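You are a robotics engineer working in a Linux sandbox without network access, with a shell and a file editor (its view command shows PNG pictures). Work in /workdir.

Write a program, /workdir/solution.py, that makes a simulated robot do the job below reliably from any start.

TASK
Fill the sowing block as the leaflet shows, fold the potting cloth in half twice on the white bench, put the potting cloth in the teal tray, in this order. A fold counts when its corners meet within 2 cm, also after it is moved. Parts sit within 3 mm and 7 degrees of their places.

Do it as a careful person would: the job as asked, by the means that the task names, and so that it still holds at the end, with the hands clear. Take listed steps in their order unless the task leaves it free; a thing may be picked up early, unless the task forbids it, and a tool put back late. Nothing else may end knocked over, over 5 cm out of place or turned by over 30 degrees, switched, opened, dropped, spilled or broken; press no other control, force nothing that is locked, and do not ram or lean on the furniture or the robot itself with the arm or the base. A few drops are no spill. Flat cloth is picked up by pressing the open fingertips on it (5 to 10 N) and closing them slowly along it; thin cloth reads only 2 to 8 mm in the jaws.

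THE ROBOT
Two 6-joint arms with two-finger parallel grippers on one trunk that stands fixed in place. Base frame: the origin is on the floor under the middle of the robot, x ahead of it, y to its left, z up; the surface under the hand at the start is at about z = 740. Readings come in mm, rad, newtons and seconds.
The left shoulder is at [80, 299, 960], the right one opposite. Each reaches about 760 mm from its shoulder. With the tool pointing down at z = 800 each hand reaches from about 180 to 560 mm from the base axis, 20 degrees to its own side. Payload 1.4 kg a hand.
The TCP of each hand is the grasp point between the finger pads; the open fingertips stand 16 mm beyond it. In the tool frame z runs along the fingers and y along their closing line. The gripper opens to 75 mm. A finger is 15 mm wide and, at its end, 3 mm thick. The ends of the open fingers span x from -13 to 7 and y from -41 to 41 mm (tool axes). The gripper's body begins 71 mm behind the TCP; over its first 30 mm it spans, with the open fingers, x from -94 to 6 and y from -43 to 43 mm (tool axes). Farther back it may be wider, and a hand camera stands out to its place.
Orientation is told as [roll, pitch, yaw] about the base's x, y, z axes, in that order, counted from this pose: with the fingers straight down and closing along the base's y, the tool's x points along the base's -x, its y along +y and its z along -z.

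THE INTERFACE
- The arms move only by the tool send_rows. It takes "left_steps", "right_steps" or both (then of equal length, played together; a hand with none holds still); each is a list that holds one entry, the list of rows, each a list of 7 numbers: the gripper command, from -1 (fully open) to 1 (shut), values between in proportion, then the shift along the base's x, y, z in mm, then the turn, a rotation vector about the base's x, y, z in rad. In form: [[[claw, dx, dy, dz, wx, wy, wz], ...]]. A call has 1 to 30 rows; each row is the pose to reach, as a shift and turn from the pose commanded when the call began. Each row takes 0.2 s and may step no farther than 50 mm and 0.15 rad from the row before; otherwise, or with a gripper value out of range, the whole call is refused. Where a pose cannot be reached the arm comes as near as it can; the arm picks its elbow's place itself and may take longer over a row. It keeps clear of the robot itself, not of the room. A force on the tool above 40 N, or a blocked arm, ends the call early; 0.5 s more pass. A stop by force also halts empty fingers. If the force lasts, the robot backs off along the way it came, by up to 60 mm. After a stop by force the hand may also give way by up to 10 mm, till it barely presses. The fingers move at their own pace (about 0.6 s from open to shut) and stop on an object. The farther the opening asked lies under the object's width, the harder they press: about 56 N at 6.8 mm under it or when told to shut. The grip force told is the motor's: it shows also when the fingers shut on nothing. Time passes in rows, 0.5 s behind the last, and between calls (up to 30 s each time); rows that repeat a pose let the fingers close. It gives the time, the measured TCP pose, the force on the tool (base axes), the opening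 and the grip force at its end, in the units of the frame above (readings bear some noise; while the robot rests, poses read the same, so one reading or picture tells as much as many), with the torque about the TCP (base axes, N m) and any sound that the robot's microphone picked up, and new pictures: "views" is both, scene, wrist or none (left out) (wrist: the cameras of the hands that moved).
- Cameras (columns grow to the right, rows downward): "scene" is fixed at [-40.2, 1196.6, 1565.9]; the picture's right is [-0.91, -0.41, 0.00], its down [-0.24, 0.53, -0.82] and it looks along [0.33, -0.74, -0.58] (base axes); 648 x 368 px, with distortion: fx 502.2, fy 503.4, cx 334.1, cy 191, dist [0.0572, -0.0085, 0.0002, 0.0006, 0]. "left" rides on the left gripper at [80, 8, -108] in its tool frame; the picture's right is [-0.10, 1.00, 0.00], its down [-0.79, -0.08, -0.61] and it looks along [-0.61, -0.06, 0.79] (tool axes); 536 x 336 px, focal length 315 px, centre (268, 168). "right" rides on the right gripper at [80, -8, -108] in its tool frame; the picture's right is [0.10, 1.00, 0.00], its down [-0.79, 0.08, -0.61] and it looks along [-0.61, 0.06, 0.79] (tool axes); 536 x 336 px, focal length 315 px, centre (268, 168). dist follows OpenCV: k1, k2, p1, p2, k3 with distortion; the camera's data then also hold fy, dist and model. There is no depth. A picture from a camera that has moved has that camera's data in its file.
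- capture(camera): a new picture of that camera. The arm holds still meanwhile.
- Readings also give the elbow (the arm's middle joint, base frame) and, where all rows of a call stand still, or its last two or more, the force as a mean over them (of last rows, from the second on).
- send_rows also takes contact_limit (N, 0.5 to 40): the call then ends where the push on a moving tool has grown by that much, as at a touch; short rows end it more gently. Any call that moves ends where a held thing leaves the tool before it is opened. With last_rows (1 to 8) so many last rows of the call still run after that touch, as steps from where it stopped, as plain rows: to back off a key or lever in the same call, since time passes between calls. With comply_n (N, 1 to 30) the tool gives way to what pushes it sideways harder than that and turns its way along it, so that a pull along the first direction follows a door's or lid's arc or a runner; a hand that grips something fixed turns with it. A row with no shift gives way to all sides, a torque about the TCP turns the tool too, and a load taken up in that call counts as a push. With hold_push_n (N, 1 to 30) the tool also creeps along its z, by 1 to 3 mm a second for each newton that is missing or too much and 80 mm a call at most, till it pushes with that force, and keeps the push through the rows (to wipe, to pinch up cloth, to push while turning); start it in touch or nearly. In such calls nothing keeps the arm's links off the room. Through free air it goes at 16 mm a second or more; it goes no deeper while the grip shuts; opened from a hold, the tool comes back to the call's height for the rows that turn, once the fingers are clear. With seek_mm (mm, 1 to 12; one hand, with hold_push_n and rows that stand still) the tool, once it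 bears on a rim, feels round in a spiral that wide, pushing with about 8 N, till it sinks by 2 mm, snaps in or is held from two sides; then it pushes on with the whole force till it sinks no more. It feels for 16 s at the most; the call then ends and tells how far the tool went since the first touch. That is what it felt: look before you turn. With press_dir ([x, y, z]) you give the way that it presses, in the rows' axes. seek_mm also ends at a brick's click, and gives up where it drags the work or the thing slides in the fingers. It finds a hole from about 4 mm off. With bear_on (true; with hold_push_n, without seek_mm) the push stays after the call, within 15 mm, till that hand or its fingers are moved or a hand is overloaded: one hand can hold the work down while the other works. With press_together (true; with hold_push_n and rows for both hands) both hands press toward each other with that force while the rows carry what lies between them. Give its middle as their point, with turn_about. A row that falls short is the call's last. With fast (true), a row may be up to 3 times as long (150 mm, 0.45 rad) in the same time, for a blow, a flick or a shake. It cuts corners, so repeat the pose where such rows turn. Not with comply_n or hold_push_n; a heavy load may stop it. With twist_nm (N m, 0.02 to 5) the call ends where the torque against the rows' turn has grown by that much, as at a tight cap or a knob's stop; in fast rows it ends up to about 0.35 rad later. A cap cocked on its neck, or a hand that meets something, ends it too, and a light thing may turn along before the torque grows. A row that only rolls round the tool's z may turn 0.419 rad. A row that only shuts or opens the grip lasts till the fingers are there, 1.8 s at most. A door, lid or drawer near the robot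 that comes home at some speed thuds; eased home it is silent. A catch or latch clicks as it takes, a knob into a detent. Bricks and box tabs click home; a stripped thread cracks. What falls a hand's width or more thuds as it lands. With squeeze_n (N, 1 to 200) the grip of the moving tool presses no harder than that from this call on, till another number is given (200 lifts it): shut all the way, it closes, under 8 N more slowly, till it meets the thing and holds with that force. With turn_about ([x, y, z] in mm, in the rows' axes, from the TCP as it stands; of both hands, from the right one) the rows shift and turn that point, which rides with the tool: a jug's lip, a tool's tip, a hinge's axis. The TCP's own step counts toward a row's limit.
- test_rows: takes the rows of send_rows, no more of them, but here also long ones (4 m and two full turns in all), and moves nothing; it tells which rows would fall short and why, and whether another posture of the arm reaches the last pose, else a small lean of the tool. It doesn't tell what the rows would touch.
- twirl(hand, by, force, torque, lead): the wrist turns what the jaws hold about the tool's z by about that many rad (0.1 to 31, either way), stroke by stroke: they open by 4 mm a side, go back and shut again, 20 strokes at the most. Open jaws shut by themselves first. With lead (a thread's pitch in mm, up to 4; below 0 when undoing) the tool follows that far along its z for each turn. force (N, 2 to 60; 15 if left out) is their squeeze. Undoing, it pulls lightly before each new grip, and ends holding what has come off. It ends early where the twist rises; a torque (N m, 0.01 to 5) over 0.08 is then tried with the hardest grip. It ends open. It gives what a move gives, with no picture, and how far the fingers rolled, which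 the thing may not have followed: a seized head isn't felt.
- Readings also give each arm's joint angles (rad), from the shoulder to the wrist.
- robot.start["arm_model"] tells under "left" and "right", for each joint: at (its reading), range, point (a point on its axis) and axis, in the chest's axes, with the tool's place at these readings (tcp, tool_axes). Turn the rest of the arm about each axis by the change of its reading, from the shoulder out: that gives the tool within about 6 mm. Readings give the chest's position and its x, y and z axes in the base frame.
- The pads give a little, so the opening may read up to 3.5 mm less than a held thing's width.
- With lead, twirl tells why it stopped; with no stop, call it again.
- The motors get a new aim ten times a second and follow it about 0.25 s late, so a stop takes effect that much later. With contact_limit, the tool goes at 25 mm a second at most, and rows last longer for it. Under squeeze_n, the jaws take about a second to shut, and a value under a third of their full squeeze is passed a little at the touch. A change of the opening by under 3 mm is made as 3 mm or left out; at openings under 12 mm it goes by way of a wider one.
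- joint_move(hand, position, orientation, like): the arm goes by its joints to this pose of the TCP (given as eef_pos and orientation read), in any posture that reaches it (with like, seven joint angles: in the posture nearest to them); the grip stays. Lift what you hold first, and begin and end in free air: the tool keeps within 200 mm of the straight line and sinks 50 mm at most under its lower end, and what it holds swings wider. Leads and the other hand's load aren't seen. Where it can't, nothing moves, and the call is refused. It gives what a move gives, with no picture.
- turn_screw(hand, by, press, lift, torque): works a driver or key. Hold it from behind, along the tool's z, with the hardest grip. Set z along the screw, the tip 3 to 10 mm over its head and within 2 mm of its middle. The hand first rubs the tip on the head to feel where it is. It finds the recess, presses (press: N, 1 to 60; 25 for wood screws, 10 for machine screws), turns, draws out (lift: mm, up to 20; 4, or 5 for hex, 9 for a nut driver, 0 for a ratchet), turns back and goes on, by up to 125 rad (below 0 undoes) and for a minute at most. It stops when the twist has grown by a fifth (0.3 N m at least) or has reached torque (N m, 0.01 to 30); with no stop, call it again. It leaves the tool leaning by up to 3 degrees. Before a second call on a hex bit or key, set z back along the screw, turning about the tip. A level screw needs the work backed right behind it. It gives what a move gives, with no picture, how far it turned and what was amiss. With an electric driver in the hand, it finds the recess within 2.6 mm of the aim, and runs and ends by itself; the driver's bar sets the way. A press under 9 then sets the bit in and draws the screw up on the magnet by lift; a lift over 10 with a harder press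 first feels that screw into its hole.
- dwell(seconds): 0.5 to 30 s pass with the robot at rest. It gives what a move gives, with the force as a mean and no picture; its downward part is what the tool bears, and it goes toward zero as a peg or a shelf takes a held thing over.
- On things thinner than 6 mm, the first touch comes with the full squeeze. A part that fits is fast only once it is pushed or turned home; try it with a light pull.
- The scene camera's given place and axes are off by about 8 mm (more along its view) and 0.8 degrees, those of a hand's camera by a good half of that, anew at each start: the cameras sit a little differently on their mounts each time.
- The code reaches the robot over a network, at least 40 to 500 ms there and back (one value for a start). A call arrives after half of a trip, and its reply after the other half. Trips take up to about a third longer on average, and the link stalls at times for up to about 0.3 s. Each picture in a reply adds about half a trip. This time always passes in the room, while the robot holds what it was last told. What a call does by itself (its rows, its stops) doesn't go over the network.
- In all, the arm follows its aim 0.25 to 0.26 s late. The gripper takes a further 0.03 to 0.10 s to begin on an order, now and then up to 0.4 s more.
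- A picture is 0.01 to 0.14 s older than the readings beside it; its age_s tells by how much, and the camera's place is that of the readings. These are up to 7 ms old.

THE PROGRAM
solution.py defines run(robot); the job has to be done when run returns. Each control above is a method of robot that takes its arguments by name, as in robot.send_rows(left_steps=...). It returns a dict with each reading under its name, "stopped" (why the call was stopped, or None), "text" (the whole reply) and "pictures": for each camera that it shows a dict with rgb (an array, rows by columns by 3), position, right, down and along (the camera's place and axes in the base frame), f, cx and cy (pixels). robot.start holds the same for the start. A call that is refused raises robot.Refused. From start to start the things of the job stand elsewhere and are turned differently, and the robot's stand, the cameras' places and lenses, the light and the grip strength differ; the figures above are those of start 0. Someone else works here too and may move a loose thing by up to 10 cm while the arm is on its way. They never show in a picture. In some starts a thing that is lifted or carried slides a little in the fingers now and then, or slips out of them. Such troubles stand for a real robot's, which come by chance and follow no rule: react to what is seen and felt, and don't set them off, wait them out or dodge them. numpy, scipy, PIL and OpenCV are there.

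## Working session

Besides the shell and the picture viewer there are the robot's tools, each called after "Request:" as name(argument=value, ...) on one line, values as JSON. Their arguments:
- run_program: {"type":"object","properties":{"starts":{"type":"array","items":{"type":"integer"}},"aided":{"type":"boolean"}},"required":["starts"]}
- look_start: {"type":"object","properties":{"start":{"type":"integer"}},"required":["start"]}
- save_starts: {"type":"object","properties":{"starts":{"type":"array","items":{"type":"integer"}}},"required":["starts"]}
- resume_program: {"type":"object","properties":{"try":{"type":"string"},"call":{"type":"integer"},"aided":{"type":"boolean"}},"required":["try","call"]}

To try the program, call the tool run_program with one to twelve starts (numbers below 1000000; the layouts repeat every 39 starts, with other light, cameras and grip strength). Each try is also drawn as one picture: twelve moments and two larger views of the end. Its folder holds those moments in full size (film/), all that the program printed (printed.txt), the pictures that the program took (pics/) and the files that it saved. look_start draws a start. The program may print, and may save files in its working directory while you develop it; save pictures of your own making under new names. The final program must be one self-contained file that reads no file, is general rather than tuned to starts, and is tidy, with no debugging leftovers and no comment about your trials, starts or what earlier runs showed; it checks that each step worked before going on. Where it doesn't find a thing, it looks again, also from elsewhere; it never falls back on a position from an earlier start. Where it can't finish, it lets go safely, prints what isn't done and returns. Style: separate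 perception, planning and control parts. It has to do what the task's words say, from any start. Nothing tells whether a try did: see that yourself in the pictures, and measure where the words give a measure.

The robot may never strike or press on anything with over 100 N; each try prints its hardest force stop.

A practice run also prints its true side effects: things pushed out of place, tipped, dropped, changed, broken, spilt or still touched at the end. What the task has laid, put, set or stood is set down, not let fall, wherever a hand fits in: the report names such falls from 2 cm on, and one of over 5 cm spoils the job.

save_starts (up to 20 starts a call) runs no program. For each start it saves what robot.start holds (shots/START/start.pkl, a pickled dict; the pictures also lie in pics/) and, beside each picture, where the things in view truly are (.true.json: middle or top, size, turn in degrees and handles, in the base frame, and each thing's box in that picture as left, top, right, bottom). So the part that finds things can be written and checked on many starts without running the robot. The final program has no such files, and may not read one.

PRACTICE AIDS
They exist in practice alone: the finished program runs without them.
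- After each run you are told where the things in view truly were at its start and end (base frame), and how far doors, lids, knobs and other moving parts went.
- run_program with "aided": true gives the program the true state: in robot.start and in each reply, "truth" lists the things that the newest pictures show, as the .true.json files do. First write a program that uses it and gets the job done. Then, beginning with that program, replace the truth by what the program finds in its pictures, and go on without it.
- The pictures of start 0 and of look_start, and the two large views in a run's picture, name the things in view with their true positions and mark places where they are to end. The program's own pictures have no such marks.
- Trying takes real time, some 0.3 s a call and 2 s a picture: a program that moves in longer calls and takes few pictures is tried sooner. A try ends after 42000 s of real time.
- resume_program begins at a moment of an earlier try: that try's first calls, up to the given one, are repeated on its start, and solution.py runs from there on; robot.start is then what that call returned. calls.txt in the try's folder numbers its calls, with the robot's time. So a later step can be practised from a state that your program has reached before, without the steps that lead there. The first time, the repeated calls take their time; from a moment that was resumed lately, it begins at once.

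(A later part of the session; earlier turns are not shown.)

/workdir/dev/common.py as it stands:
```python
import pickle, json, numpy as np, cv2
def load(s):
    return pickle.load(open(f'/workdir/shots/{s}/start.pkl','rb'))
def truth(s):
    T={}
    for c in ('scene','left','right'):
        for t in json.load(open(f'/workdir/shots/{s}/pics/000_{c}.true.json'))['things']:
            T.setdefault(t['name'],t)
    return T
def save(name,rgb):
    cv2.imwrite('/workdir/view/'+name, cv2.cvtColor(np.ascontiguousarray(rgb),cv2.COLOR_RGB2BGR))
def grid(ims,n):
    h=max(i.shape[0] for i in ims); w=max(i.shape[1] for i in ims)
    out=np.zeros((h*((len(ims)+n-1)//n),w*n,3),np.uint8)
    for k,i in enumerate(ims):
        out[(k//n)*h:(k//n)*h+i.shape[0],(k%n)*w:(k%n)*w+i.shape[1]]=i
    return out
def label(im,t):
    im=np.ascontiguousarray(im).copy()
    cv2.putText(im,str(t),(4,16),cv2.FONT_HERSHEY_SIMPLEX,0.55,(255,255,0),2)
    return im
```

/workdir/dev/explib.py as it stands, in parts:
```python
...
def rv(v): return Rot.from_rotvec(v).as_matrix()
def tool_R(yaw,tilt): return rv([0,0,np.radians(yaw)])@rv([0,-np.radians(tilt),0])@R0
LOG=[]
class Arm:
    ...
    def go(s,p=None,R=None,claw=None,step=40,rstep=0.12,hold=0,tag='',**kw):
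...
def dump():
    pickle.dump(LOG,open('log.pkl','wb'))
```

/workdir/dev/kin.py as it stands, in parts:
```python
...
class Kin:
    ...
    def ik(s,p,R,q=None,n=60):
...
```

```bash
cd /workdir/runs/003_start3; ls . pics | head -80; cat calls.txt; cd /workdir/dev; python3 -c "
from common import *
L=pickle.load(open('/workdir/runs/003_start3/log.pkl','rb'))
print(L[3][4]['text'][-600:]); print(L[3][4].keys())
ims=[label(r['pictures'][s]['rgb'][::-1,::-1],t) for t,s,p,R,r in L if s in r.get('pictures',{})]
save('a.png',grid(ims[1:],3))
"
```

```text
.:
calls.txt
film
film.png
log.pkl
pics
printed.txt
solution.py

pics:
000_left.json
000_left.png
000_right.json
000_right.png
000_scene.json
000_scene.png
002_left.json
002_left.png
002_scene.json
002_scene.png
003_left.json
003_left.png
004_left.json
004_left.png
005_left.json
005_left.png
006_left.json
006_left.png
008_left.json
008_left.png
009_left.json
009_left.png
010_left.json
010_left.png
011_left.json
011_left.png
013_left.json
013_left.png
014_left.json
014_left.png
015_left.json
015_left.png
015_scene.json
015_scene.png
016_right.json
016_right.png
016_scene.json
016_scene.png
017_left.json
017_left.png
017_scene.json
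017_scene.png
018_right.json
018_right.png
1 1.8 s send_rows
2 3.9 s send_rows
3 5.5 s send_rows
4 6.5 s send_rows
5 7.9 s send_rows
6 9.4 s send_rows
7 10.7 s send_rows
8 12.2 s send_rows
9 13.6 s send_rows
10 15.1 s send_rows
11 16.0 s send_rows
12 17.9 s send_rows
13 19.7 s send_rows
14 23.6 s send_rows
15 27.2 s send_rows
16 28.2 s send_rows
ach, approached as far as the arm can: row 4 (row 4: the arm can't take that pose from this posture; short by 27.0 mm and 0.0 rad)
right_eef_pos: [300.0, -250.8, 997.6]
right_orientation: [-0.007, 0.009, -0.003]
right_contact_force: [0.0, -0.6, -0.9]
right_moment: [-0.02, -0.04, -0.03]
right_finger_gap: 74.9
right_gripper_force: 0.1
right_joint angles: [0.175, 0.072, 0.0, 1.682, 1.396, 1.576, 0.178]
right_elbow: [98.0, -293.0, 1223.0]
left joints allow a turn about the tool's z of: [2.094, -1.92]
chest position: [0.2, -0.0, 960.0]
chest axes: [[1.0, 0.0, 0.0], [0.0, 1.0, 0.0], [0.0, 0.0, 1.0]]
dict_keys(['stopped', 'text', 'time_s', 'left_eef_pos', 'left_orientation', 'left_contact_force', 'left_moment', 'left_finger_gap', 'left_gripper_force', 'left_joint angles', 'left_elbow', 'left hand out of reach, approached as far as the arm can', 'right_eef_pos', 'right_orientation', 'right_contact_force', 'right_moment', 'right_finger_gap', 'right_gripper_force', 'right_joint angles', 'right_elbow', "left joints allow a turn about the tool's z of", 'chest position', 'chest axes', 'truth', 'pictures'])
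```

View /workdir/view/a.png

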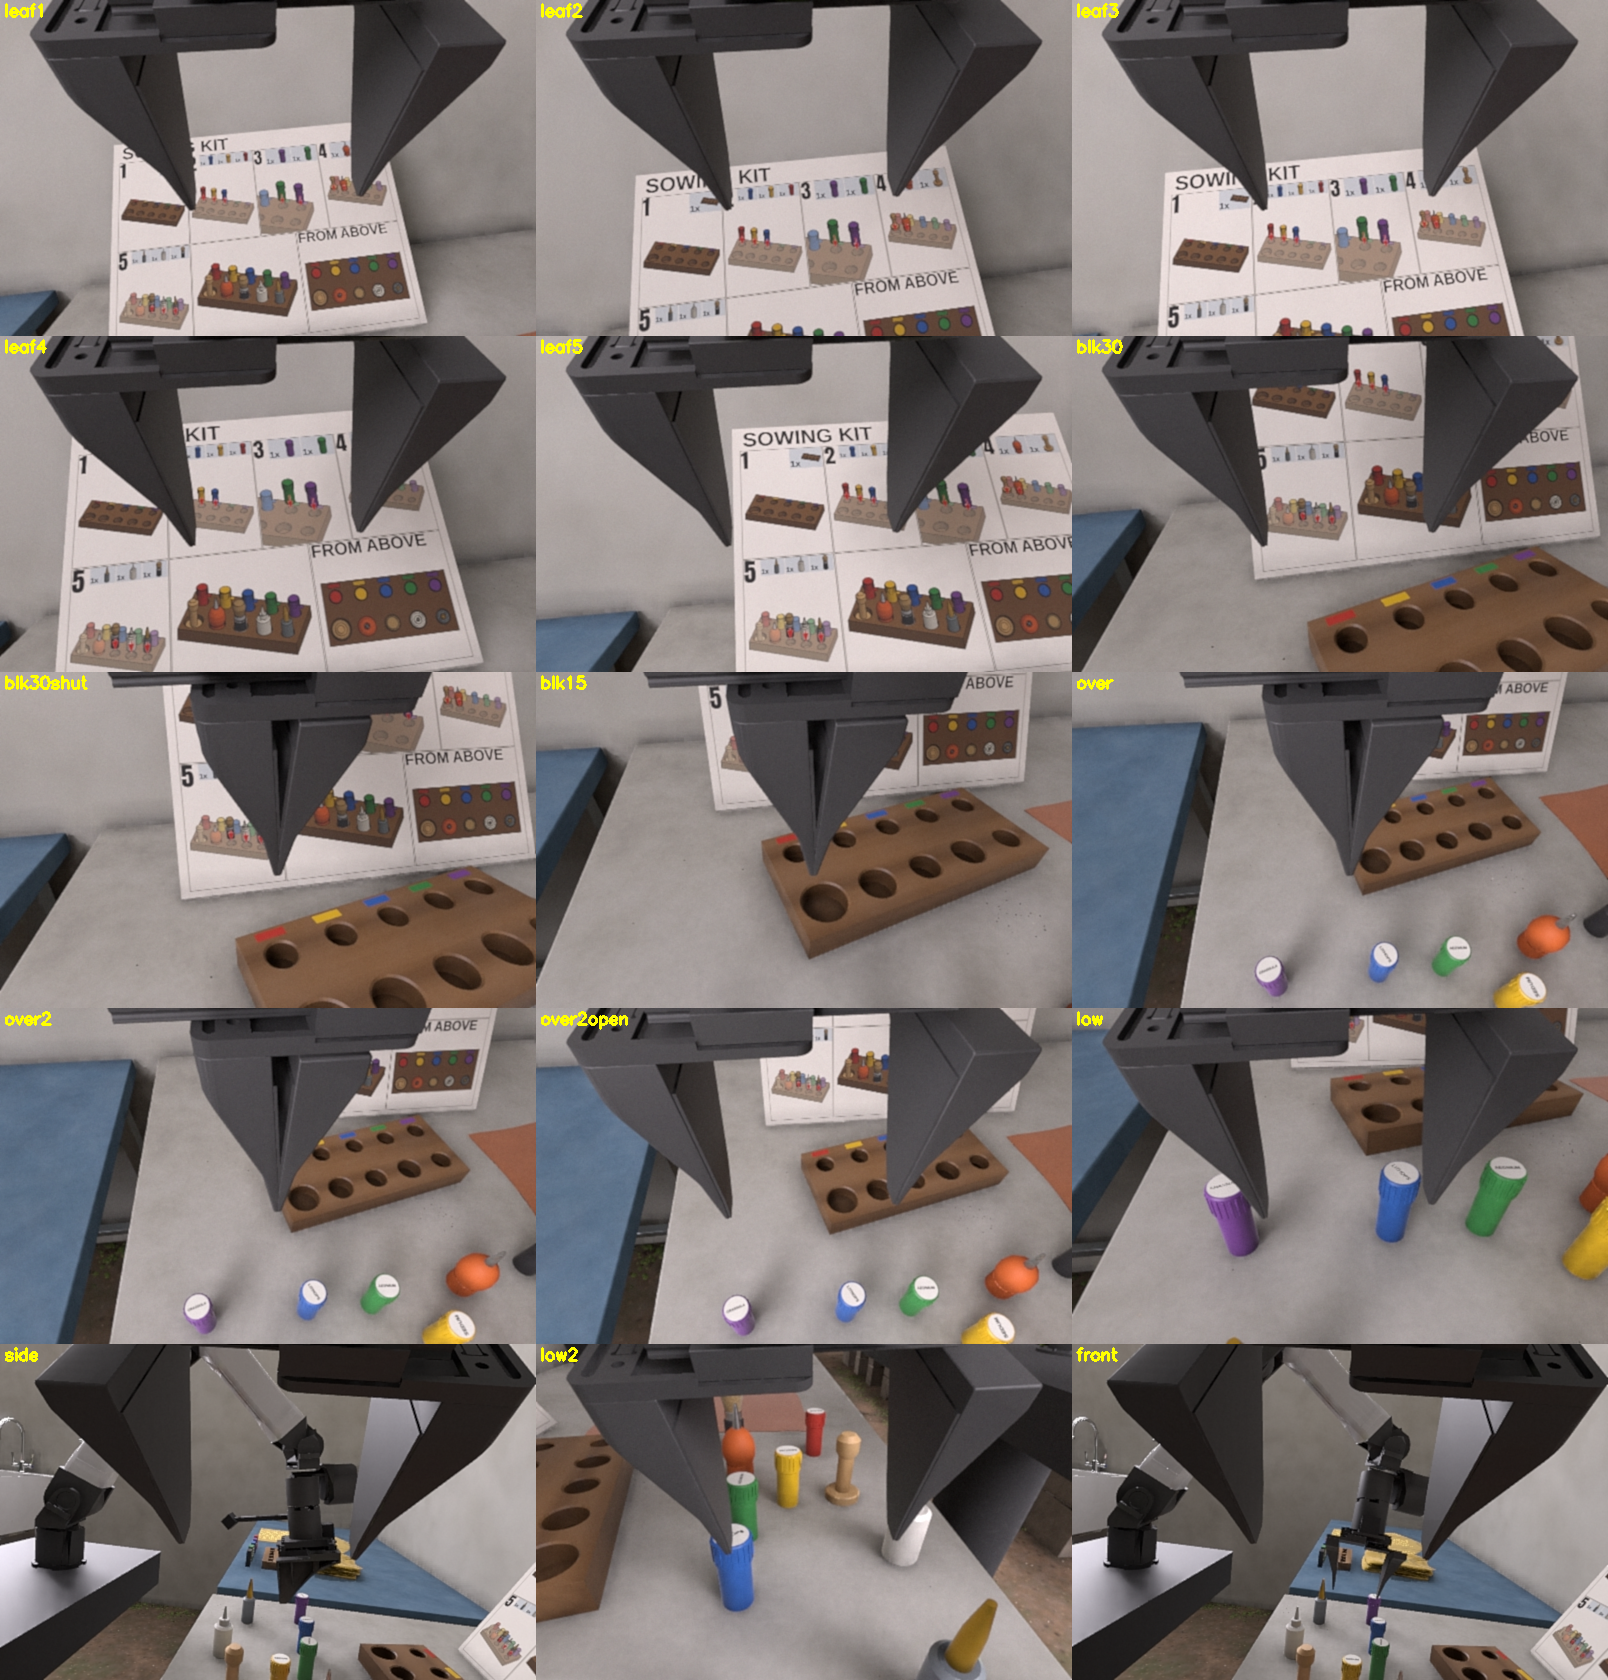

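```bash
cd /workdir/dev; python3 -c "
from common import *
L=pickle.load(open('/workdir/runs/003_start3/log.pkl','rb'))
D={t:r for t,s,p,R,r in L}
a=D['leaf4']['pictures']['left']['rgb'][::-1,::-1][70:336,50:490]
b=D['leaf5']['pictures']['left']['rgb'][::-1,::-1][70:336,96:536]
up=lambda i,k:cv2.resize(np.ascontiguousarray(i),None,fx=k,fy=k,interpolation=cv2.INTER_CUBIC)
save('a.png',grid([up(a,3),up(b,3)],1))
"
```

```text
(no output)
```

View /workdir/view/a.png

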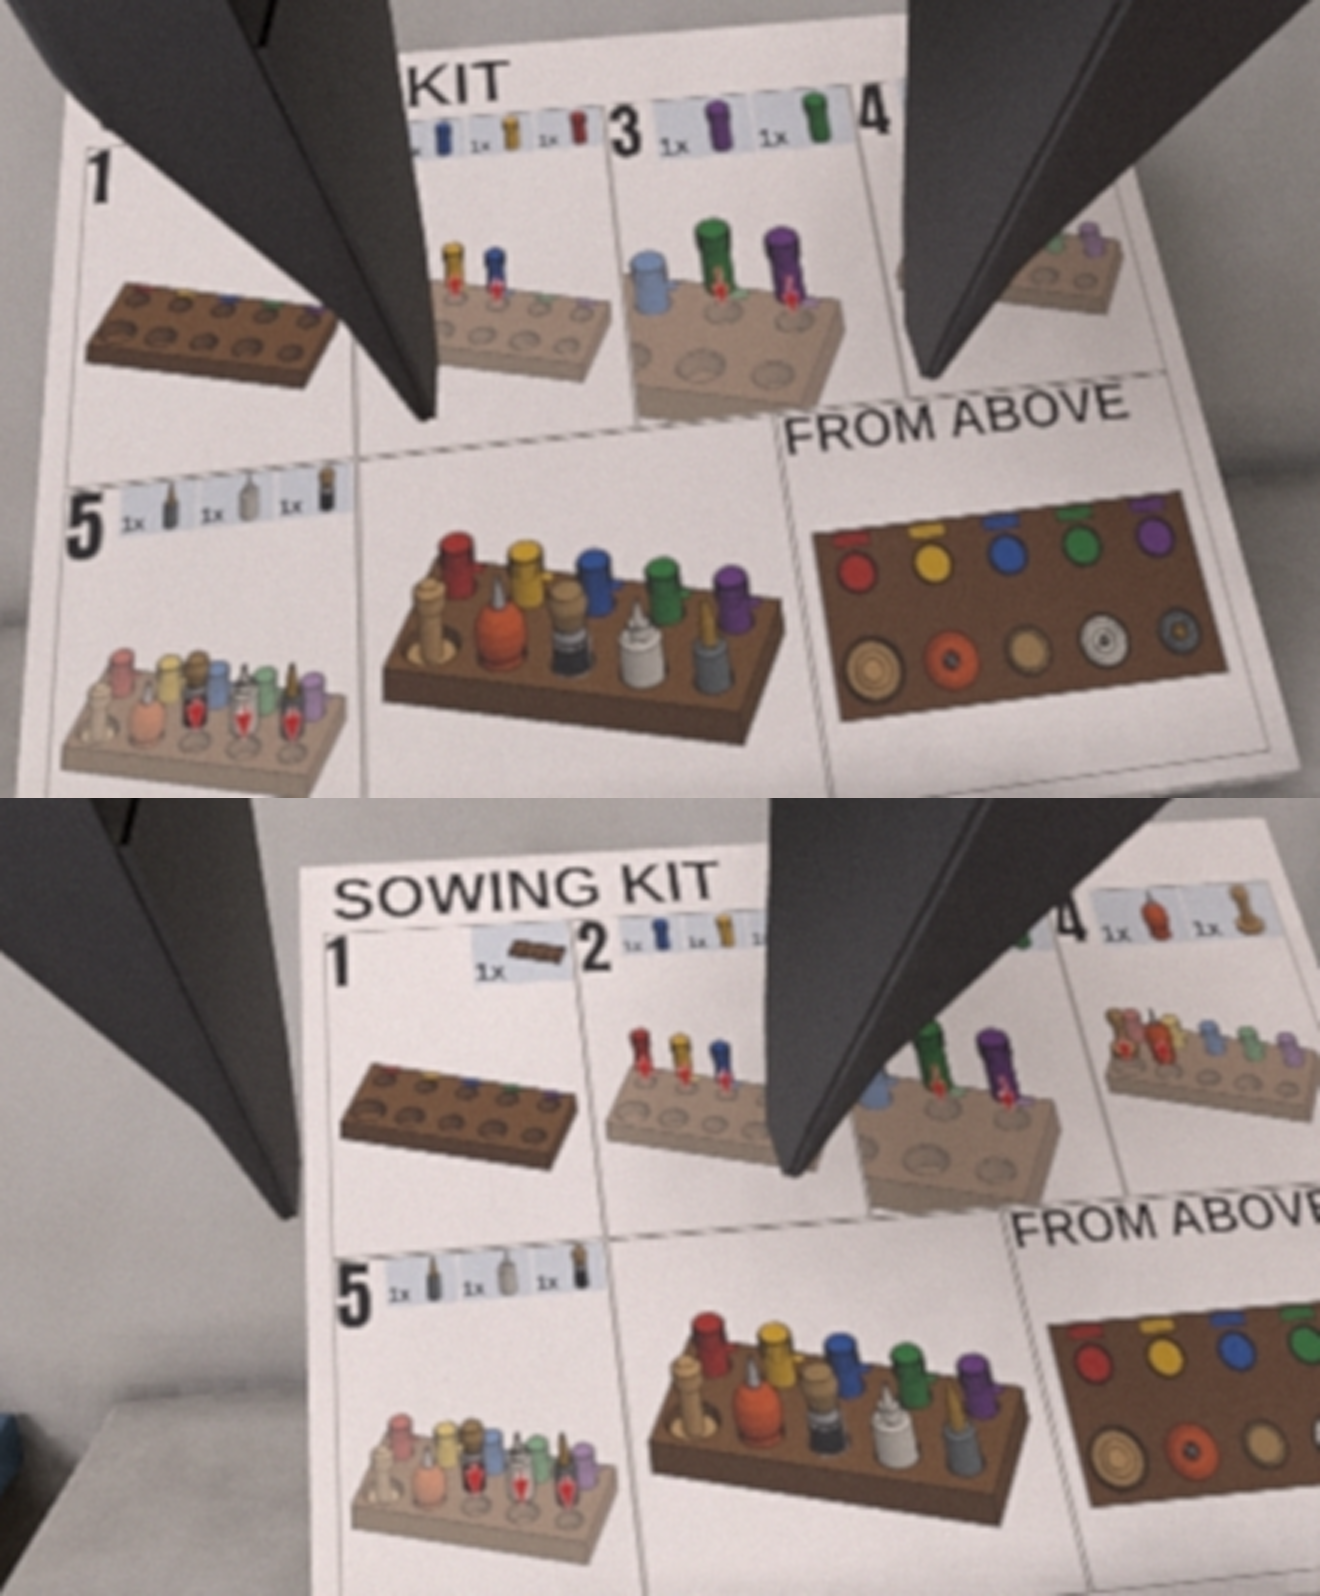

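Request:
look_start(start=8)

```text
time_s: 0.0
left_eef_pos: [259.5, 351.9, 1006.4]
left_orientation: [0.003, -0.002, -0.007]
left_contact_force: [0.0, -0.2, -0.1]
left_moment: [-0.01, -0.05, 0.0]
left_finger_gap: 75.0
left_gripper_force: 0.1
left_joint angles: [-0.208, -0.087, 0.0, 1.803, 1.422, 1.573, -0.215]
left_elbow: [57.0, 299.3, 1223.0]
right_eef_pos: [270.4, 27.4, 963.1]
right_orientation: [-0.012, 0.004, 0.002]
right_contact_force: [-0.5, 0.0, -0.2]
right_moment: [0.01, -0.01, -0.03]
right_finger_gap: 75.0
right_gripper_force: 0.0
right_joint angles: [0.913, 0.588, 0.0, 1.129, 1.435, 1.576, 0.909]
right_elbow: [162.1, -167.9, 1180.2]
chest position: [0.0, 0.2, 959.9]
chest axes: [[1.0, -0.0004, 0.0], [0.0004, 1.0, 0.0], [0.0, 0.0, 1.0]]
pictures: runs/004_start8/pics/000_scene.png, runs/004_start8/pics/000_right.png, runs/004_start8/pics/000_left.png
```

```bash
cd /workdir/dev
cat kin.py | sed -n '6,$p' > _kin_part.py
cat > e2.py <<'EOF'
def run(robot):
    L=Arm(robot,'left'); R=Arm(robot,'right'); K=Kin(robot.start,'left')
    LOG.append(('start','left',L.p,L.R,robot.start))
    R.go([300,-250,1000],tag='away')
    T={t['name']:t for t in (robot.start['truth'] if isinstance(robot.start['truth'],list) else robot.start['truth']['things'])}
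    b=np.array(T['sowing block']['centre']); rng=np.random.default_rng(1)
    camp=np.array([80,8,-108.]); along=np.array([-.61,-.06,.79]); down=np.array([-.79,-.08,-.61])
    n=0
    for it in range(4000):
        if n>=36: break
        yaw=rng.uniform(-90,90); tilt=rng.uniform(-25,35); dist=rng.uniform(230,420)
        Rt=tool_R(yaw,tilt); ray=Rt@(along-down*rng.uniform(0.15,0.3)); 
        p=b+rng.normal(0,15,3)-ray*dist-Rt@camp
        if p[2]<880 or p[0]>b[0]+20 or (p+Rt@camp)[0]<200 or (p+Rt@camp)[2]<880: continue
        w=Rot.from_matrix(Rt@L.cR.T).as_rotvec()
        if np.linalg.norm(w)>1.3: continue
        ok=True
        for u in np.linspace(.2,1,5):
            q,e=K.ik(L.cp+(p-L.cp)*u,rv(w*u)@L.cR)
            ok=ok and e<1 and q[2]>0.5 and np.all(q-K.rng[:,0]>0.08) and np.all(K.rng[:,1]-q>0.08)
        if not ok: continue
        r=L.go(p,Rt,views='wrist',tag=f'v{n}',hold=1); n+=1
        if 'out of reach' in r['text']: L.cp=L.p.copy(); L.cR=L.R.copy()
    dump()
EOF
cat explib.py _kin_part.py e2.py > ../solution.py; python3 -c "
import pickle
L=pickle.load(open('/workdir/runs/003_start3/log.pkl','rb'))
print(type(L[0][4]['truth']), str(L[0][4]['truth'])[:600]); print([ (t,len(r['truth'])) for t,s,p,R,r in L])"
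```

```text
<class 'list'> [{'name': 'sowing block', 'centre': [620.0, 237.0, 754.0], 'size': [256.0, 116.0, 28.0], 'yaw': -78.0, 'tilt': 0, 'foot_top_z': [740.0, 768.0]}, {'name': 'red seed tube', 'centre': [362.0, 106.0, 769.0], 'size': [24.0, 24.0, 58.0], 'yaw': 5.0, 'tilt': 0, 'foot_top_z': [740.0, 798.0]}, {'name': 'yellow seed tube', 'centre': [404.0, 225.0, 769.0], 'size': [24.0, 24.0, 58.0], 'yaw': 6.0, 'tilt': 0, 'foot_top_z': [740.0, 798.0]}, {'name': 'blue seed tube', 'centre': [446.0, 348.0, 769.0], 'size': [24.0, 24.0, 58.0], 'yaw': -156.0, 'tilt': 0, 'foot_top_z': [740.0, 798.0]}, {'name': 'green seed tube
[('start', 14), ('away', 14), ('leaf1', 15), ('leaf2', 15), ('leaf3', 15), ('leaf4', 15), ('leaf5', 15), ('blk30', 15), ('blk30shut', 15), ('blk15', 15), ('over', 14), ('over2', 14), ('over2open', 14), ('low', 15), ('side', 14), ('low2', 14), ('front', 14)]
```

Request:
run_program(starts=[18,24,9], aided=true)

```text
start 18: the program ran to its end; ended at 78 s after 37 calls; force stops 0; side effects: none; picture: runs/005_start18/film.png
truly, at the start (base frame, mm): sowing block middle [513.0, 250.0, 754.0], turned -90.0 degrees; red seed tube middle [353.0, 147.0, 769.0], turned -18.0 degrees; yellow seed tube middle [602.0, 287.0, 769.0], turned -15.0 degrees; blue seed tube middle [416.0, 215.0, 769.0], turned 100.0 degrees; green seed tube middle [319.0, 269.0, 769.0], turned -84.0 degrees; purple seed tube middle [530.0, 444.0, 769.0], turned 99.0 degrees; soil tamper middle [295.0, 418.0, 775.0], turned 34.0 degrees; dust blower middle [258.0, 311.0, 782.0], turned -8.0 degrees; leaf brush middle [334.0, 345.0, 781.0], turned 71.0 degrees; dropper bottle middle [402.0, 302.0, 780.0], turned 41.0 degrees; seedling dibber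 middle [299.0, 122.0, 784.0], turned -12.0 degrees; potting cloth middle [418.0, -92.0, 741.0], its own corners [[237.0, 71.0, 742.0], [248.0, -253.0, 741.0], [590.0, -248.0, 741.0], [580.0, 76.0, 741.0]], 100% lying open; white bench top [548.0, -50.0, 740.0], turned -90.0 degrees; sowing leaflet middle [744.0, 192.0, 873.0], turned -92.0 degrees
truly, at the end (base frame, mm): sowing block middle [513.0, 250.0, 754.0], turned -90.0 degrees; red seed tube middle [353.0, 147.0, 769.0], turned -18.0 degrees; yellow seed tube middle [602.0, 287.0, 769.0], turned -15.0 degrees; blue seed tube middle [416.0, 215.0, 769.0], turned 100.0 degrees; green seed tube middle [319.0, 269.0, 769.0], turned -84.0 degrees; purple seed tube middle [530.0, 444.0, 769.0], turned 99.0 degrees; soil tamper middle [295.0, 418.0, 775.0], turned 34.0 degrees; dust blower middle [258.0, 311.0, 782.0], turned -8.0 degrees; leaf brush middle [334.0, 345.0, 781.0], turned 71.0 degrees; dropper bottle middle [402.0, 302.0, 780.0], turned 41.0 degrees; seedling dibber middle [299.0, 122.0, 784.0], turned -12.0 degrees; potting cloth middle [418.0, -92.0, 741.0], its own corners [[237.0, 71.0, 742.0], [248.0, -253.0, 741.0], [590.0, -248.0, 741.0], [580.0, 76.0, 741.0]], 100% lying open; white bench top [548.0, -50.0, 740.0], turned -90.0 degrees; teal tray top [428.0, -447.0, 744.0], turned -105.0 degrees; sowing leaflet middle [744.0, 192.0, 873.0], turned -92.0 degrees; teal tray middle [428.0, -447.0, 752.0], turned -105.0 degrees
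0 None
v7 left t 18.9 err [-0.6 -2.8  0.5] [-0.1 -0.2 -0.4] F [ 2.1 -1.1 -0.2] gap 75.0 None
v8 left t 21.1 err [-0.   1.6  1.4] [ 0.  -0.3  0.2] F [-1.3  0.5  0.3] gap 75.0 None
v9 left t 22.8 err [ 0.3 -0.4  1.1] [ 0.1 -0.5 -0.3] F [ 5.9 -0.3  1. ] gap 75.0 None
v10 left t 25.8 err [ 0.6 -0.6 -1.4] [ 0.2  0.3 -0.1] F [-2.1 -0.2 -1.3] gap 75.0 None
v11 left t 27.6 err [ 0.1 -0.7  1. ] [-0.2 -0.5 -0.2] F [-1.6  1.2 -0.9] gap 75.0 None
v12 left t 29.6 err [ 0.  -0.7 -0.8] [ 0.2  0.3 -0. ] F [ 1.6 -0.6 -0.1] gap 75.0 None
v13 left t 31.4 err [ 1.   0.1 -2.3] [0.  0.4 0.2] F [ 0.9  1.3 -0.2] gap 75.0 None
v14 left t 33.2 err [-2.   0.3 -1.2] [0.  0.  0.2] F [-0.7 -1.7 -0.7] gap 75.0 None
v15 left t 35.4 err [-0.8 -0.9 -0.9] [-0.1 -0.3 -0.1] F [0.2 0.2 1.2] gap 75.0 None
v16 left t 38.0 err [-0.4  0.3 -0.2] [ 0.  -0.2 -0. ] F [-0.8  0.4 -0.9] gap 75.0 None
v17 left t 39.8 err [-0.4 -2.7 -0.8] [-0.1  0.1 -0.2] F [-2.6  0.2 -1.6] gap 75.0 None
v18 left t 41.2 err [-1.5 -0.5  0.8] [-0.2 -0.4 -0.3] F [-0.5 -1.  -0.3] gap 75.0 None
v19 left t 43.0 err [-0.4  0.9 -1.2] [-0.2  0.2 -0.4] F [ 1.3 -0.1  0.4] gap 75.0 None
v20 left t 45.5 err [-0.5  1.3  1. ] [-0.2 -0.4 -0.3] F [-0.8  0.4 -0.9] gap 75.0 None
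v21 left t 47.5 err [-1.7 -0.1  2.1] [ 0.3 -0.  -0.3] F [-0.8  0.1 -0.3] gap 75.0 None
v22 left t 49.5 err [ 2.4 -1.9  2.1] [-0.2  0.2 -0.3] F [ 1.3 -0.9  1.3] gap 75.0 None
v23 left t 51.0 err [0.9 1.1 0.3] [ 0.2 -0.4 -0.2] F [-2.6  1.5 -0.9] gap 75.0 None
v24 left t 52.6 err [1.3 0.3 0.2] [ 0.4 -0.4  0.3] F [ 0.9  0.2 -0.2] gap 75.0 None
v25 left t 54.8 err [-1.5  1.2 -2.4] [0.4 0.2 0. ] F [-1.8 -1.3 -0.2] gap 75.0 None
v26 left t 56.9 err [-0.7 -1.9  1.6] [-0.1 -0.1  0.3] F [-6.4 -0.6 -0.9] gap 75.0 None
v27 left t 58.7 err [ 0.   0.7 -6.2] [-0.   0.6 -0.2] F [-3.7  1.5 -3. ] gap 75.0 None
v28 left t 61.8 err [-0.7  0.5 -0.9] [-0.   0.3  0.3] F [ 0.3 -1.3  0. ] gap 75.0 None
v29 left t 64.5 err [ 0.  -0.3  1. ] [-0.3 -0.   0.1] F [ 5.2 -0.9  1.7] gap 75.0 None
v30 left t 66.6 err [0.9 1.1 0.7] [-0.1 -0.4  0.5] F [-3.   0.6  0.3] gap 75.0 None
v31 left t 69.5 err [-1.3 -0.9 -2.3] [ 0.2  0.5 -0.1] F [ 1.7 -0.6  0.6] gap 75.0 None
v32 left t 72.1 err [ 0.5 -0.2 -1.2] [-0.3 -0.1 -0.2] F [ 1.6 -0.3  0.2] gap 75.0 None
v33 left t 75.3 err [-0.1  1.6  0.9] [ 0.  -0.1  0.2] F [-1.9 -0.7  0. ] gap 75.0 None
v34 left t 76.6 err [0.9 2.1 1.1] [-0.3 -0.3 -0.1] F [-2.9  1.  -0.2] gap 75.0 None
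v35 left t 78.2 err [-0.8  1.5 -1.8] [0.2 0.1 0.3] F [ 1.5 -0.4 -0.3] gap 75.0 None

start 24: the program ran to its end; ended at 77 s after 37 calls; force stops 0; side effects: none; picture: runs/005_start24/film.png
truly, at the start (base frame, mm): sowing block middle [531.0, 337.0, 754.0], turned 89.0 degrees; red seed tube middle [292.0, 436.0, 769.0], turned -5.0 degrees; yellow seed tube middle [302.0, 247.0, 769.0], turned 6.0 degrees; blue seed tube middle [244.0, 325.0, 769.0], turned 100.0 degrees; green seed tube middle [263.0, 201.0, 769.0], turned 68.0 degrees; purple seed tube middle [203.0, 183.0, 769.0], turned 146.0 degrees; soil tamper middle [293.0, 506.0, 775.0], turned 29.0 degrees; dust blower middle [425.0, 269.0, 782.0], turned 150.0 degrees; leaf brush middle [318.0, 153.0, 781.0], turned -35.0 degrees; dropper bottle middle [373.0, 473.0, 780.0], turned -4.0 degrees; seedling dibber middle [408.0, 413.0, 784.0], turned 153.0 degrees; potting cloth middle [425.0, -42.0, 741.0], its own corners [[247.0, 124.0, 742.0], [252.0, -200.0, 741.0], [595.0, -201.0, 741.0], [590.0, 123.0, 741.0]], 100% lying open; white bench top [498.0, 0.0, 740.0], turned -90.0 degrees; sowing leaflet middle [726.0, 252.0, 873.0], turned -91.0 degrees; teal tray middle [399.0, -340.0, 752.0], turned -90.0 degrees
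truly, at the end (base frame, mm): sowing block middle [531.0, 337.0, 754.0], turned 89.0 degrees; red seed tube middle [292.0, 436.0, 769.0], turned -5.0 degrees; yellow seed tube middle [302.0, 247.0, 769.0], turned 6.0 degrees; blue seed tube middle [244.0, 325.0, 769.0], turned 100.0 degrees; green seed tube middle [263.0, 201.0, 769.0], turned 68.0 degrees; purple seed tube middle [203.0, 183.0, 769.0], turned 146.0 degrees; soil tamper middle [293.0, 506.0, 775.0], turned 29.0 degrees; dust blower middle [425.0, 269.0, 782.0], turned 150.0 degrees; leaf brush middle [318.0, 153.0, 781.0], turned -35.0 degrees; dropper bottle middle [373.0, 473.0, 780.0], turned -4.0 degrees; seedling dibber middle [408.0, 413.0, 784.0], turned 153.0 degrees; potting cloth middle [425.0, -42.0, 741.0], its own corners [[247.0, 124.0, 742.0], [252.0, -200.0, 741.0], [595.0, -201.0, 741.0], [590.0, 123.0, 741.0]], 100% lying open; white bench top [498.0, 0.0, 740.0], turned -90.0 degrees; teal tray top [399.0, -340.0, 744.0], turned -90.0 degrees; teal tray middle [399.0, -340.0, 752.0], turned -90.0 degrees; sowing leaflet middle [726.0, 252.0, 873.0], turned -91.0 degrees
 F [-1.8  0.4 -0.8] gap 75.1 None
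v7 left t 19.3 err [-0.8 -2.1 -1.2] [-0.2  0.2 -0.3] F [ 5.5 -1.2  0. ] gap 75.1 None
v8 left t 21.5 err [0.3 0.3 1.1] [ 0.  -0.4  0.2] F [-1.7 -0.4  0.1] gap 75.1 None
v9 left t 24.2 err [ 1.9 -0.2 -1. ] [ 0.1 -0.   0.2] F [ 1.6 -0.2  0.4] gap 75.1 None
v10 left t 26.1 err [-0.7  0.8  0.6] [-0.3 -0.  -0.1] F [-1.7 -0.3 -0.2] gap 75.1 None
v11 left t 28.1 err [ 0.1  0.2 -1. ] [0.1 0.4 0.1] F [ 2.5  0.1 -0.4] gap 75.1 None
v12 left t 29.9 err [ 0.   0.5 -1. ] [0.1 0.5 0.2] F [0.2 0.2 0.7] gap 75.1 None
v13 left t 31.8 err [-1.1 -0.7  0.8] [0.2 0.1 0. ] F [-1.1 -1.8  0. ] gap 75.1 None
v14 left t 34.0 err [-1.  -0.   0.5] [0. 0. 0.] F [0.4 0.1 0.5] gap 75.1 None
v15 left t 35.8 err [-0.9 -0.5  1. ] [0.3 0.1 0.2] F [-0.9 -0.6  0. ] gap 75.1 None
v16 left t 37.2 err [-0.1  0.2  0.9] [-0.3 -0.   0.1] F [1.4 1.3 1.2] gap 75.1 None
v17 left t 39.0 err [ 0.6  0.1 -1.3] [ 0.1  0.3 -0. ] F [1.8 0.6 0.8] gap 75.1 None
v18 left t 41.6 err [-0.7  0.4 -0.8] [ 0.1 -0.1 -0. ] F [-2.4  0.3  0. ] gap 75.1 None
v19 left t 43.4 err [0.4 0.8 1.6] [ 0.2 -0.3 -0.3] F [-1.2 -0.3 -0.3] gap 75.1 None
v20 left t 45.4 err [ 1.9 -0.6  0.3] [-0.4  0.1 -0.1] F [ 0.1 -0.4  0.6] gap 75.1 None
v21 left t 47.6 err [-1.  -0.2  1.2] [ 0.1 -0.2 -0.3] F [-1.2  0.4 -1.2] gap 75.1 None
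v22 left t 49.7 err [ 0.5  0.2 -1.7] [-0.1  0.3  0.3] F [ 1.7 -0.5 -0.1] gap 75.1 None
v23 left t 51.4 err [-0.   1.6  2. ] [ 0.  -0.7  0.4] F [3.8 0.4 0.3] gap 75.1 None
v24 left t 53.2 err [-1.4 -1.7 -2.8] [-0.3  0.4 -0.4] F [-5.   2.1 -2.1] gap 75.1 None
v25 left t 54.9 err [0.4 2.  2.3] [-0.2 -0.1  0.2] F [-5.7  2.5 -1.7] gap 75.1 None
v26 left t 56.5 err [-0.9 -0.9 -2.1] [-0.2  0.4  0.1] F [ 0.7 -0.8  0.4] gap 75.1 None
v27 left t 59.8 err [ 0.5 -0.4  0.1] [-0.1 -0.2  0.3] F [ 0.9 -1.1  0.5] gap 75.1 None
v28 left t 61.4 err [ 0.3 -0.6  1. ] [ 0.1 -0.1 -0. ] F [-1.1 -0.1 -0.7] gap 75.1 None
v29 left t 63.6 err [-1.1 -1.8  1.4] [-0.2 -0.1 -0.1] F [-1.6 -0.9 -0.8] gap 75.1 None
v30 left t 66.1 err [ 0.3 -0.5  2.1] [ 0.  -0.5 -0.1] F [0.5 0.3 2.1] gap 75.1 None
v31 left t 68.9 err [-0.4  0.5  1.3] [-0.1 -0.   0.1] F [4.4 0.3 0.6] gap 75.1 None
v32 left t 70.7 err [-0.2 -0.9 -1.3] [-0.1  0.2  0.1] F [ 0.1 -0.9 -0.4] gap 75.1 None
v33 left t 73.3 err [0.1 0.6 2.1] [-0.1 -0.1 -0.1] F [-2.8 -0.7 -0.1] gap 75.1 None
v34 left t 75.1 err [-1.7 -0.4  1.1] [-0.4 -0.  -0.1] F [-2.7  0.6 -0.6] gap 75.1 None
v35 left t 77.0 err [ 0.7  1.6 -1.3] [ 0.2 -0.   0. ] F [0.7 0.6 0.6] gap 75.1 None

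start 9: the program ran to its end; ended at 78 s after 37 calls; force stops 0; side effects: none; picture: runs/005_start9/film.png
truly, at the start (base frame, mm): sowing block middle [547.0, 344.0, 754.0], turned -95.0 degrees; red seed tube middle [270.0, 399.0, 769.0], turned 59.0 degrees; yellow seed tube middle [400.0, 237.0, 769.0], turned -167.0 degrees; blue seed tube middle [370.0, 554.0, 769.0], turned 72.0 degrees; green seed tube middle [442.0, 418.0, 769.0], turned 109.0 degrees; purple seed tube middle [268.0, 345.0, 769.0], turned 173.0 degrees; soil tamper middle [294.0, 558.0, 775.0], turned 22.0 degrees; dust blower middle [334.0, 437.0, 782.0], turned -42.0 degrees; leaf brush middle [276.0, 454.0, 781.0], turned 166.0 degrees; dropper bottle middle [314.0, 255.0, 780.0], turned -116.0 degrees; seedling dibber middle [226.0, 280.0, 784.0], turned 82.0 degrees; potting cloth middle [415.0, 16.0, 741.0], its own corners [[238.0, 183.0, 742.0], [241.0, -141.0, 741.0], [584.0, -144.0, 741.0], [581.0, 180.0, 741.0]], 100% lying open; white bench top [498.0, 50.0, 740.0], turned -90.0 degrees; teal tray top [490.0, -358.0, 744.0], turned -101.0 degrees
truly, at the end (base frame, mm): sowing block middle [547.0, 344.0, 754.0], turned -95.0 degrees; red seed tube middle [270.0, 399.0, 769.0], turned 59.0 degrees; yellow seed tube middle [400.0, 237.0, 769.0], turned -167.0 degrees; blue seed tube middle [370.0, 554.0, 769.0], turned 72.0 degrees; green seed tube middle [442.0, 418.0, 769.0], turned 109.0 degrees; purple seed tube middle [268.0, 345.0, 769.0], turned 173.0 degrees; soil tamper middle [294.0, 558.0, 775.0], turned 22.0 degrees; dust blower middle [334.0, 437.0, 782.0], turned -42.0 degrees; leaf brush middle [276.0, 454.0, 781.0],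 turned 166.0 degrees; dropper bottle middle [314.0, 255.0, 780.0], turned -116.0 degrees; seedling dibber middle [226.0, 280.0, 784.0], turned 82.0 degrees; potting cloth middle [415.0, 16.0, 741.0], its own corners [[238.0, 183.0, 742.0], [241.0, -141.0, 741.0], [584.0, -144.0, 741.0], [581.0, 180.0, 741.0]], 100% lying open; white bench top [498.0, 50.0, 740.0], turned -90.0 degrees; teal tray top [490.0, -358.0, 744.0], turned -101.0 degrees; sowing leaflet middle [732.0, 350.0, 873.0], turned -90.0 degrees; teal tray middle [490.0, -358.0, 752.0], turned -101.0 degrees
1.7] gap 75.0 None
v7 left t 19.1 err [-0.3  1.5 -1.3] [-0.   0.3  0.1] F [-0.8  0.8 -0.1] gap 75.0 None
v8 left t 21.3 err [ 0.1 -0.7  0.7] [ 0.2 -0.2  0.1] F [-1.6  0.3  0.4] gap 75.0 None
v9 left t 24.0 err [ 0.4 -0.9 -1.2] [0.2 0.1 0. ] F [3.6 1.3 0.8] gap 75.0 None
v10 left t 25.8 err [-1.   0.6  0.7] [-0.1  0.   0.1] F [-2.5  0.5 -0.8] gap 75.0 None
v11 left t 27.8 err [ 0.3 -1.1 -0.9] [0.1 0.4 0.2] F [2.  0.5 0.8] gap 75.0 None
v12 left t 29.6 err [-0.5  1.3 -0.8] [0.3 0.2 0.4] F [1.4 0.4 1. ] gap 75.0 None
v13 left t 31.4 err [-0.1 -1.1  1.3] [ 0.2 -0.1 -0.1] F [-2.3 -1.7 -0.5] gap 75.0 None
v14 left t 33.6 err [-2.4  0.5 -0.4] [-0.1 -0.3 -0.3] F [-4.4 -0.9 -0.9] gap 75.0 None
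v15 left t 35.4 err [-1.8  0.2  1.6] [0.2 0.  0.2] F [-2.5 -0.8 -0.5] gap 75.0 None
v16 left t 37.3 err [-1.5  0.3 -1.5] [-0.1  0.1  0.1] F [4.5 1.4 1.8] gap 75.0 None
v17 left t 39.9 err [-0.9  0.2  0.2] [-0.2  0.  -0.2] F [-1.6  0.1 -0.5] gap 75.0 None
v18 left t 41.6 err [-0.9 -1.1  1. ] [ 0.3  0.  -0.3] F [-4.7 -1.1  0.1] gap 75.0 None
v19 left t 43.6 err [ 0.2 -0.5 -0.2] [-0.   0.   0.1] F [ 4.  -1.   1.7] gap 75.0 None
v20 left t 45.7 err [-1.2 -0.1  0.8] [ 0.2 -0.  -0.2] F [-6.   0.2 -2.6] gap 75.0 None
v21 left t 47.8 err [-0.3  1.  -2. ] [-0.1  0.5  0.4] F [1.4 0.1 0.7] gap 75.0 None
v22 left t 49.5 err [-3.1 -0.   0.3] [ 0.1 -0.1  0.2] F [-3.  -0.2 -0.3] gap 75.0 None
v23 left t 51.3 err [-0.   0.1 -3.5] [-0.1  0.7 -0.2] F [ 0.7 -0.3 -0.7] gap 75.0 None
v24 left t 52.9 err [ 1.1 -0.1  0.8] [-0.1  0.2  0.2] F [-0.9  0.  -0.1] gap 75.0 None
v25 left t 54.5 err [ 1.3 -1.6 -0.7] [ 0.1  0.2 -0.1] F [ 0.9 -1.   0.1] gap 75.0 None
v26 left t 57.7 err [-2.  -1.  -1.1] [-0.1  0.1  0.1] F [ 0.7 -0.3 -1.1] gap 75.0 None
v27 left t 59.2 err [-0.8 -1.7  0.1] [0.  0.1 0.2] F [-1.4 -0.2  0.1] gap 75.0 None
v28 left t 61.4 err [-1.6 -1.   2.1] [-0.1 -0.1  0. ] F [-2.2 -0.5 -0.4] gap 75.0 None
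v29 left t 63.7 err [ 1.2 -0.3  1.4] [-0.1 -0.3 -0.2] F [-1.1 -0.1  1.1] gap 75.0 None
v30 left t 66.6 err [-1.   0.9  1.5] [-0.1 -0.3  0. ] F [-0.3  0.5 -1.3] gap 75.0 None
v31 left t 68.3 err [ 0.9 -0.3  0.7] [ 0.3 -0.3  0.2] F [-1.4 -0.5 -0.2] gap 75.0 None
v32 left t 70.8 err [-0.2  0.1  1.6] [-0.2 -0.1 -0.2] F [-2.2  0.3 -0.9] gap 75.0 None
v33 left t 73.8 err [ 2.6 -0.6 -0.6] [ 0.2 -0.4  0.3] F [1.3 0.3 0.9] gap 75.0 None
v34 left t 76.5 err [0.5 0.2 3.1] [-0.   0.2 -0.1] F [-0.5  0.2  0.1] gap 75.0 None
v35 left t 78.3 err [-1.9  1.3 -2.1] [0.4 0.1 0.2] F [ 0.8 -0.1 -0.7] gap 75.0 None
```

```bash
cd /workdir/dev; python3 -c "
from common import *
L=pickle.load(open('/workdir/runs/005_start24/log.pkl','rb'))
ims=[label(r['pictures'][s]['rgb'][::-1,::-1],t) for t,s,p,R,r in L if s in r.get('pictures',{})]
save('a.png',grid(ims[1:13],3))
"
```

```text
(no output)
```

View /workdir/view/a.png

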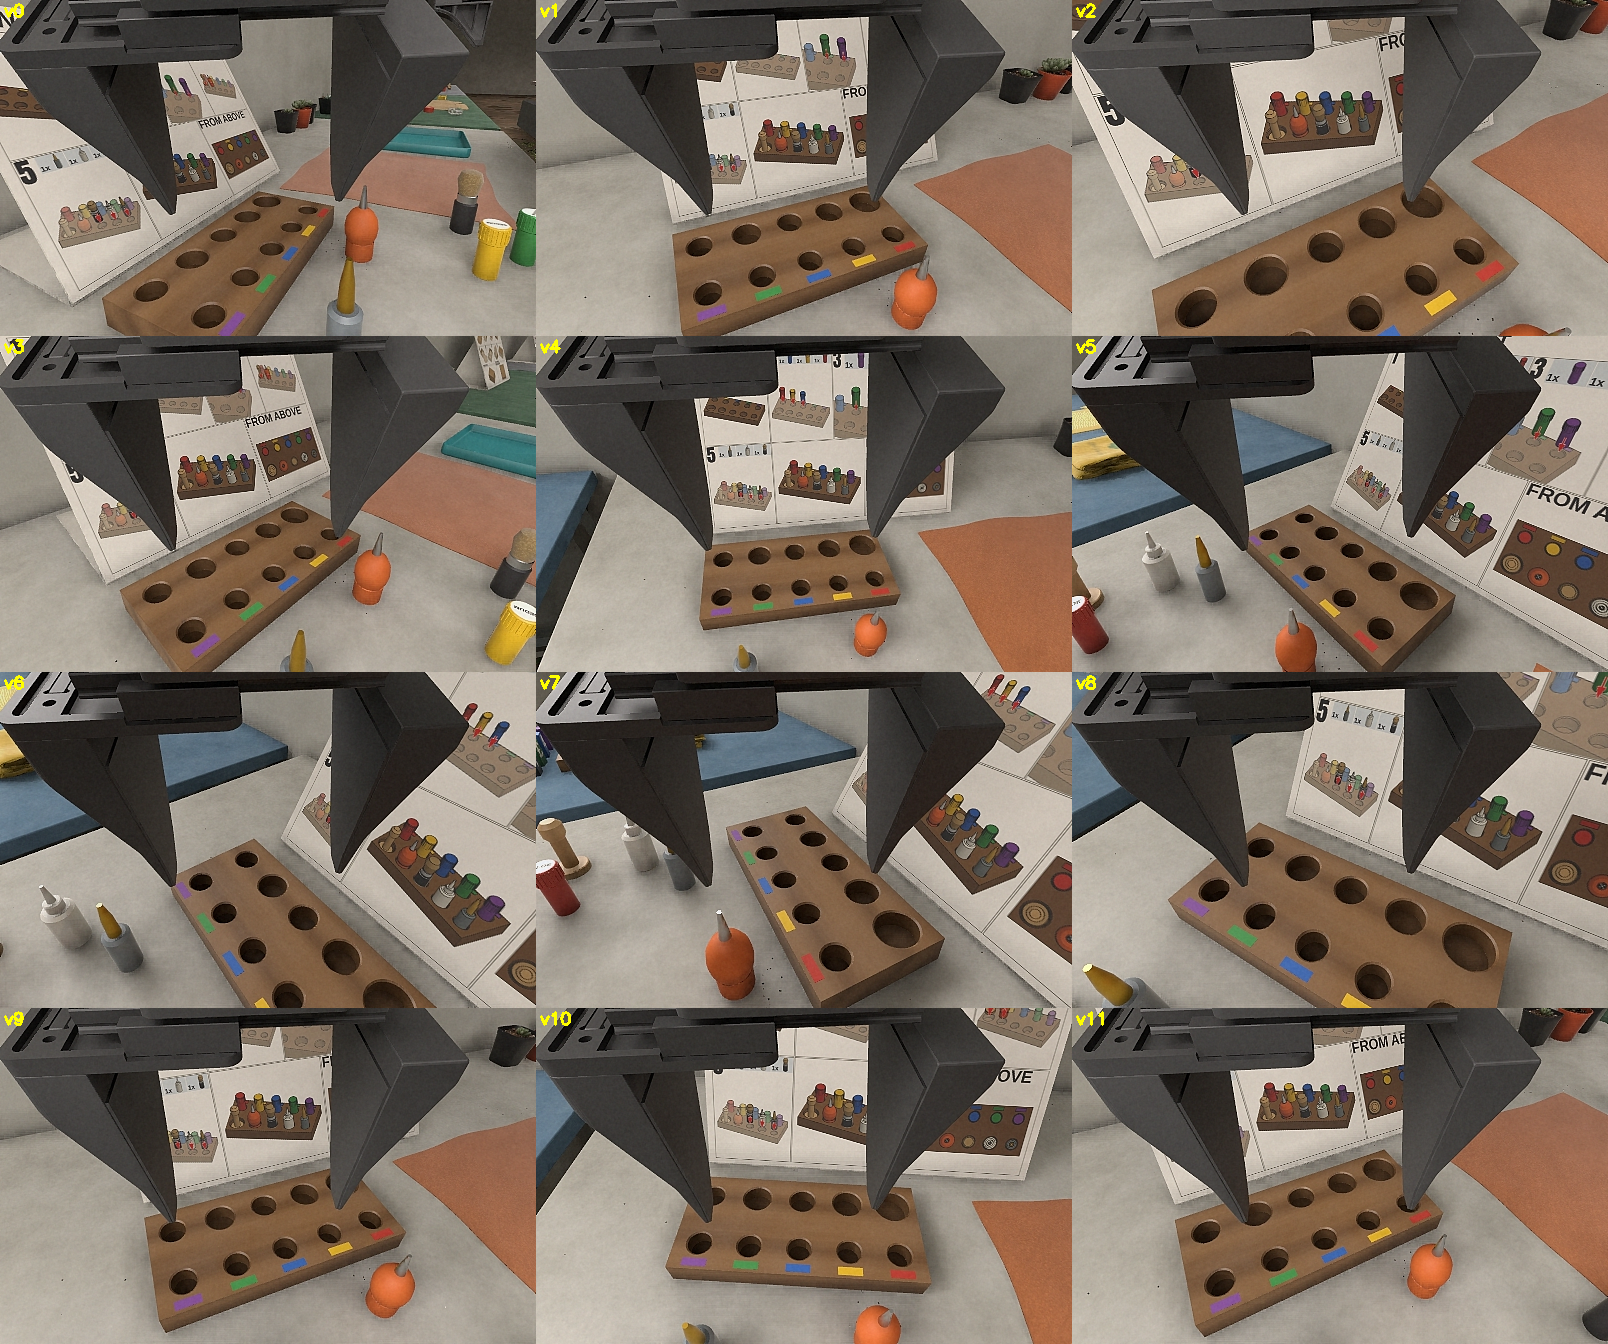

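```bash
cd /workdir/dev; cat >> common.py <<'EOF'
from scipy.spatial.transform import Rotation as Rot
def up(i,k): return cv2.resize(np.ascontiguousarray(i),None,fx=k,fy=k,interpolation=cv2.INTER_CUBIC)
def rlog(d): return pickle.load(open(f'/workdir/runs/{d}/log.pkl','rb'))
EOF
python3 -c "
from common import *
L=rlog('005_start24')
D={t:r for t,s,p,R,r in L}
im=D['v7']['pictures']['left']['rgb']
a=up(im[0:220,110:370],5)
for x in range(0,260,20): cv2.putText(a,str(x+110),(x*5,12),0,0.4,(255,255,0),1); cv2.line(a,(x*5,14),(x*5,24),(255,255,0))
for y in range(0,220,20): cv2.putText(a,str(y),(0,y*5+4),0,0.4,(255,255,0),1); cv2.line(a,(26,y*5),(36,y*5),(255,255,0))
save('a.png',a)
"
```

```text
(no output)
```

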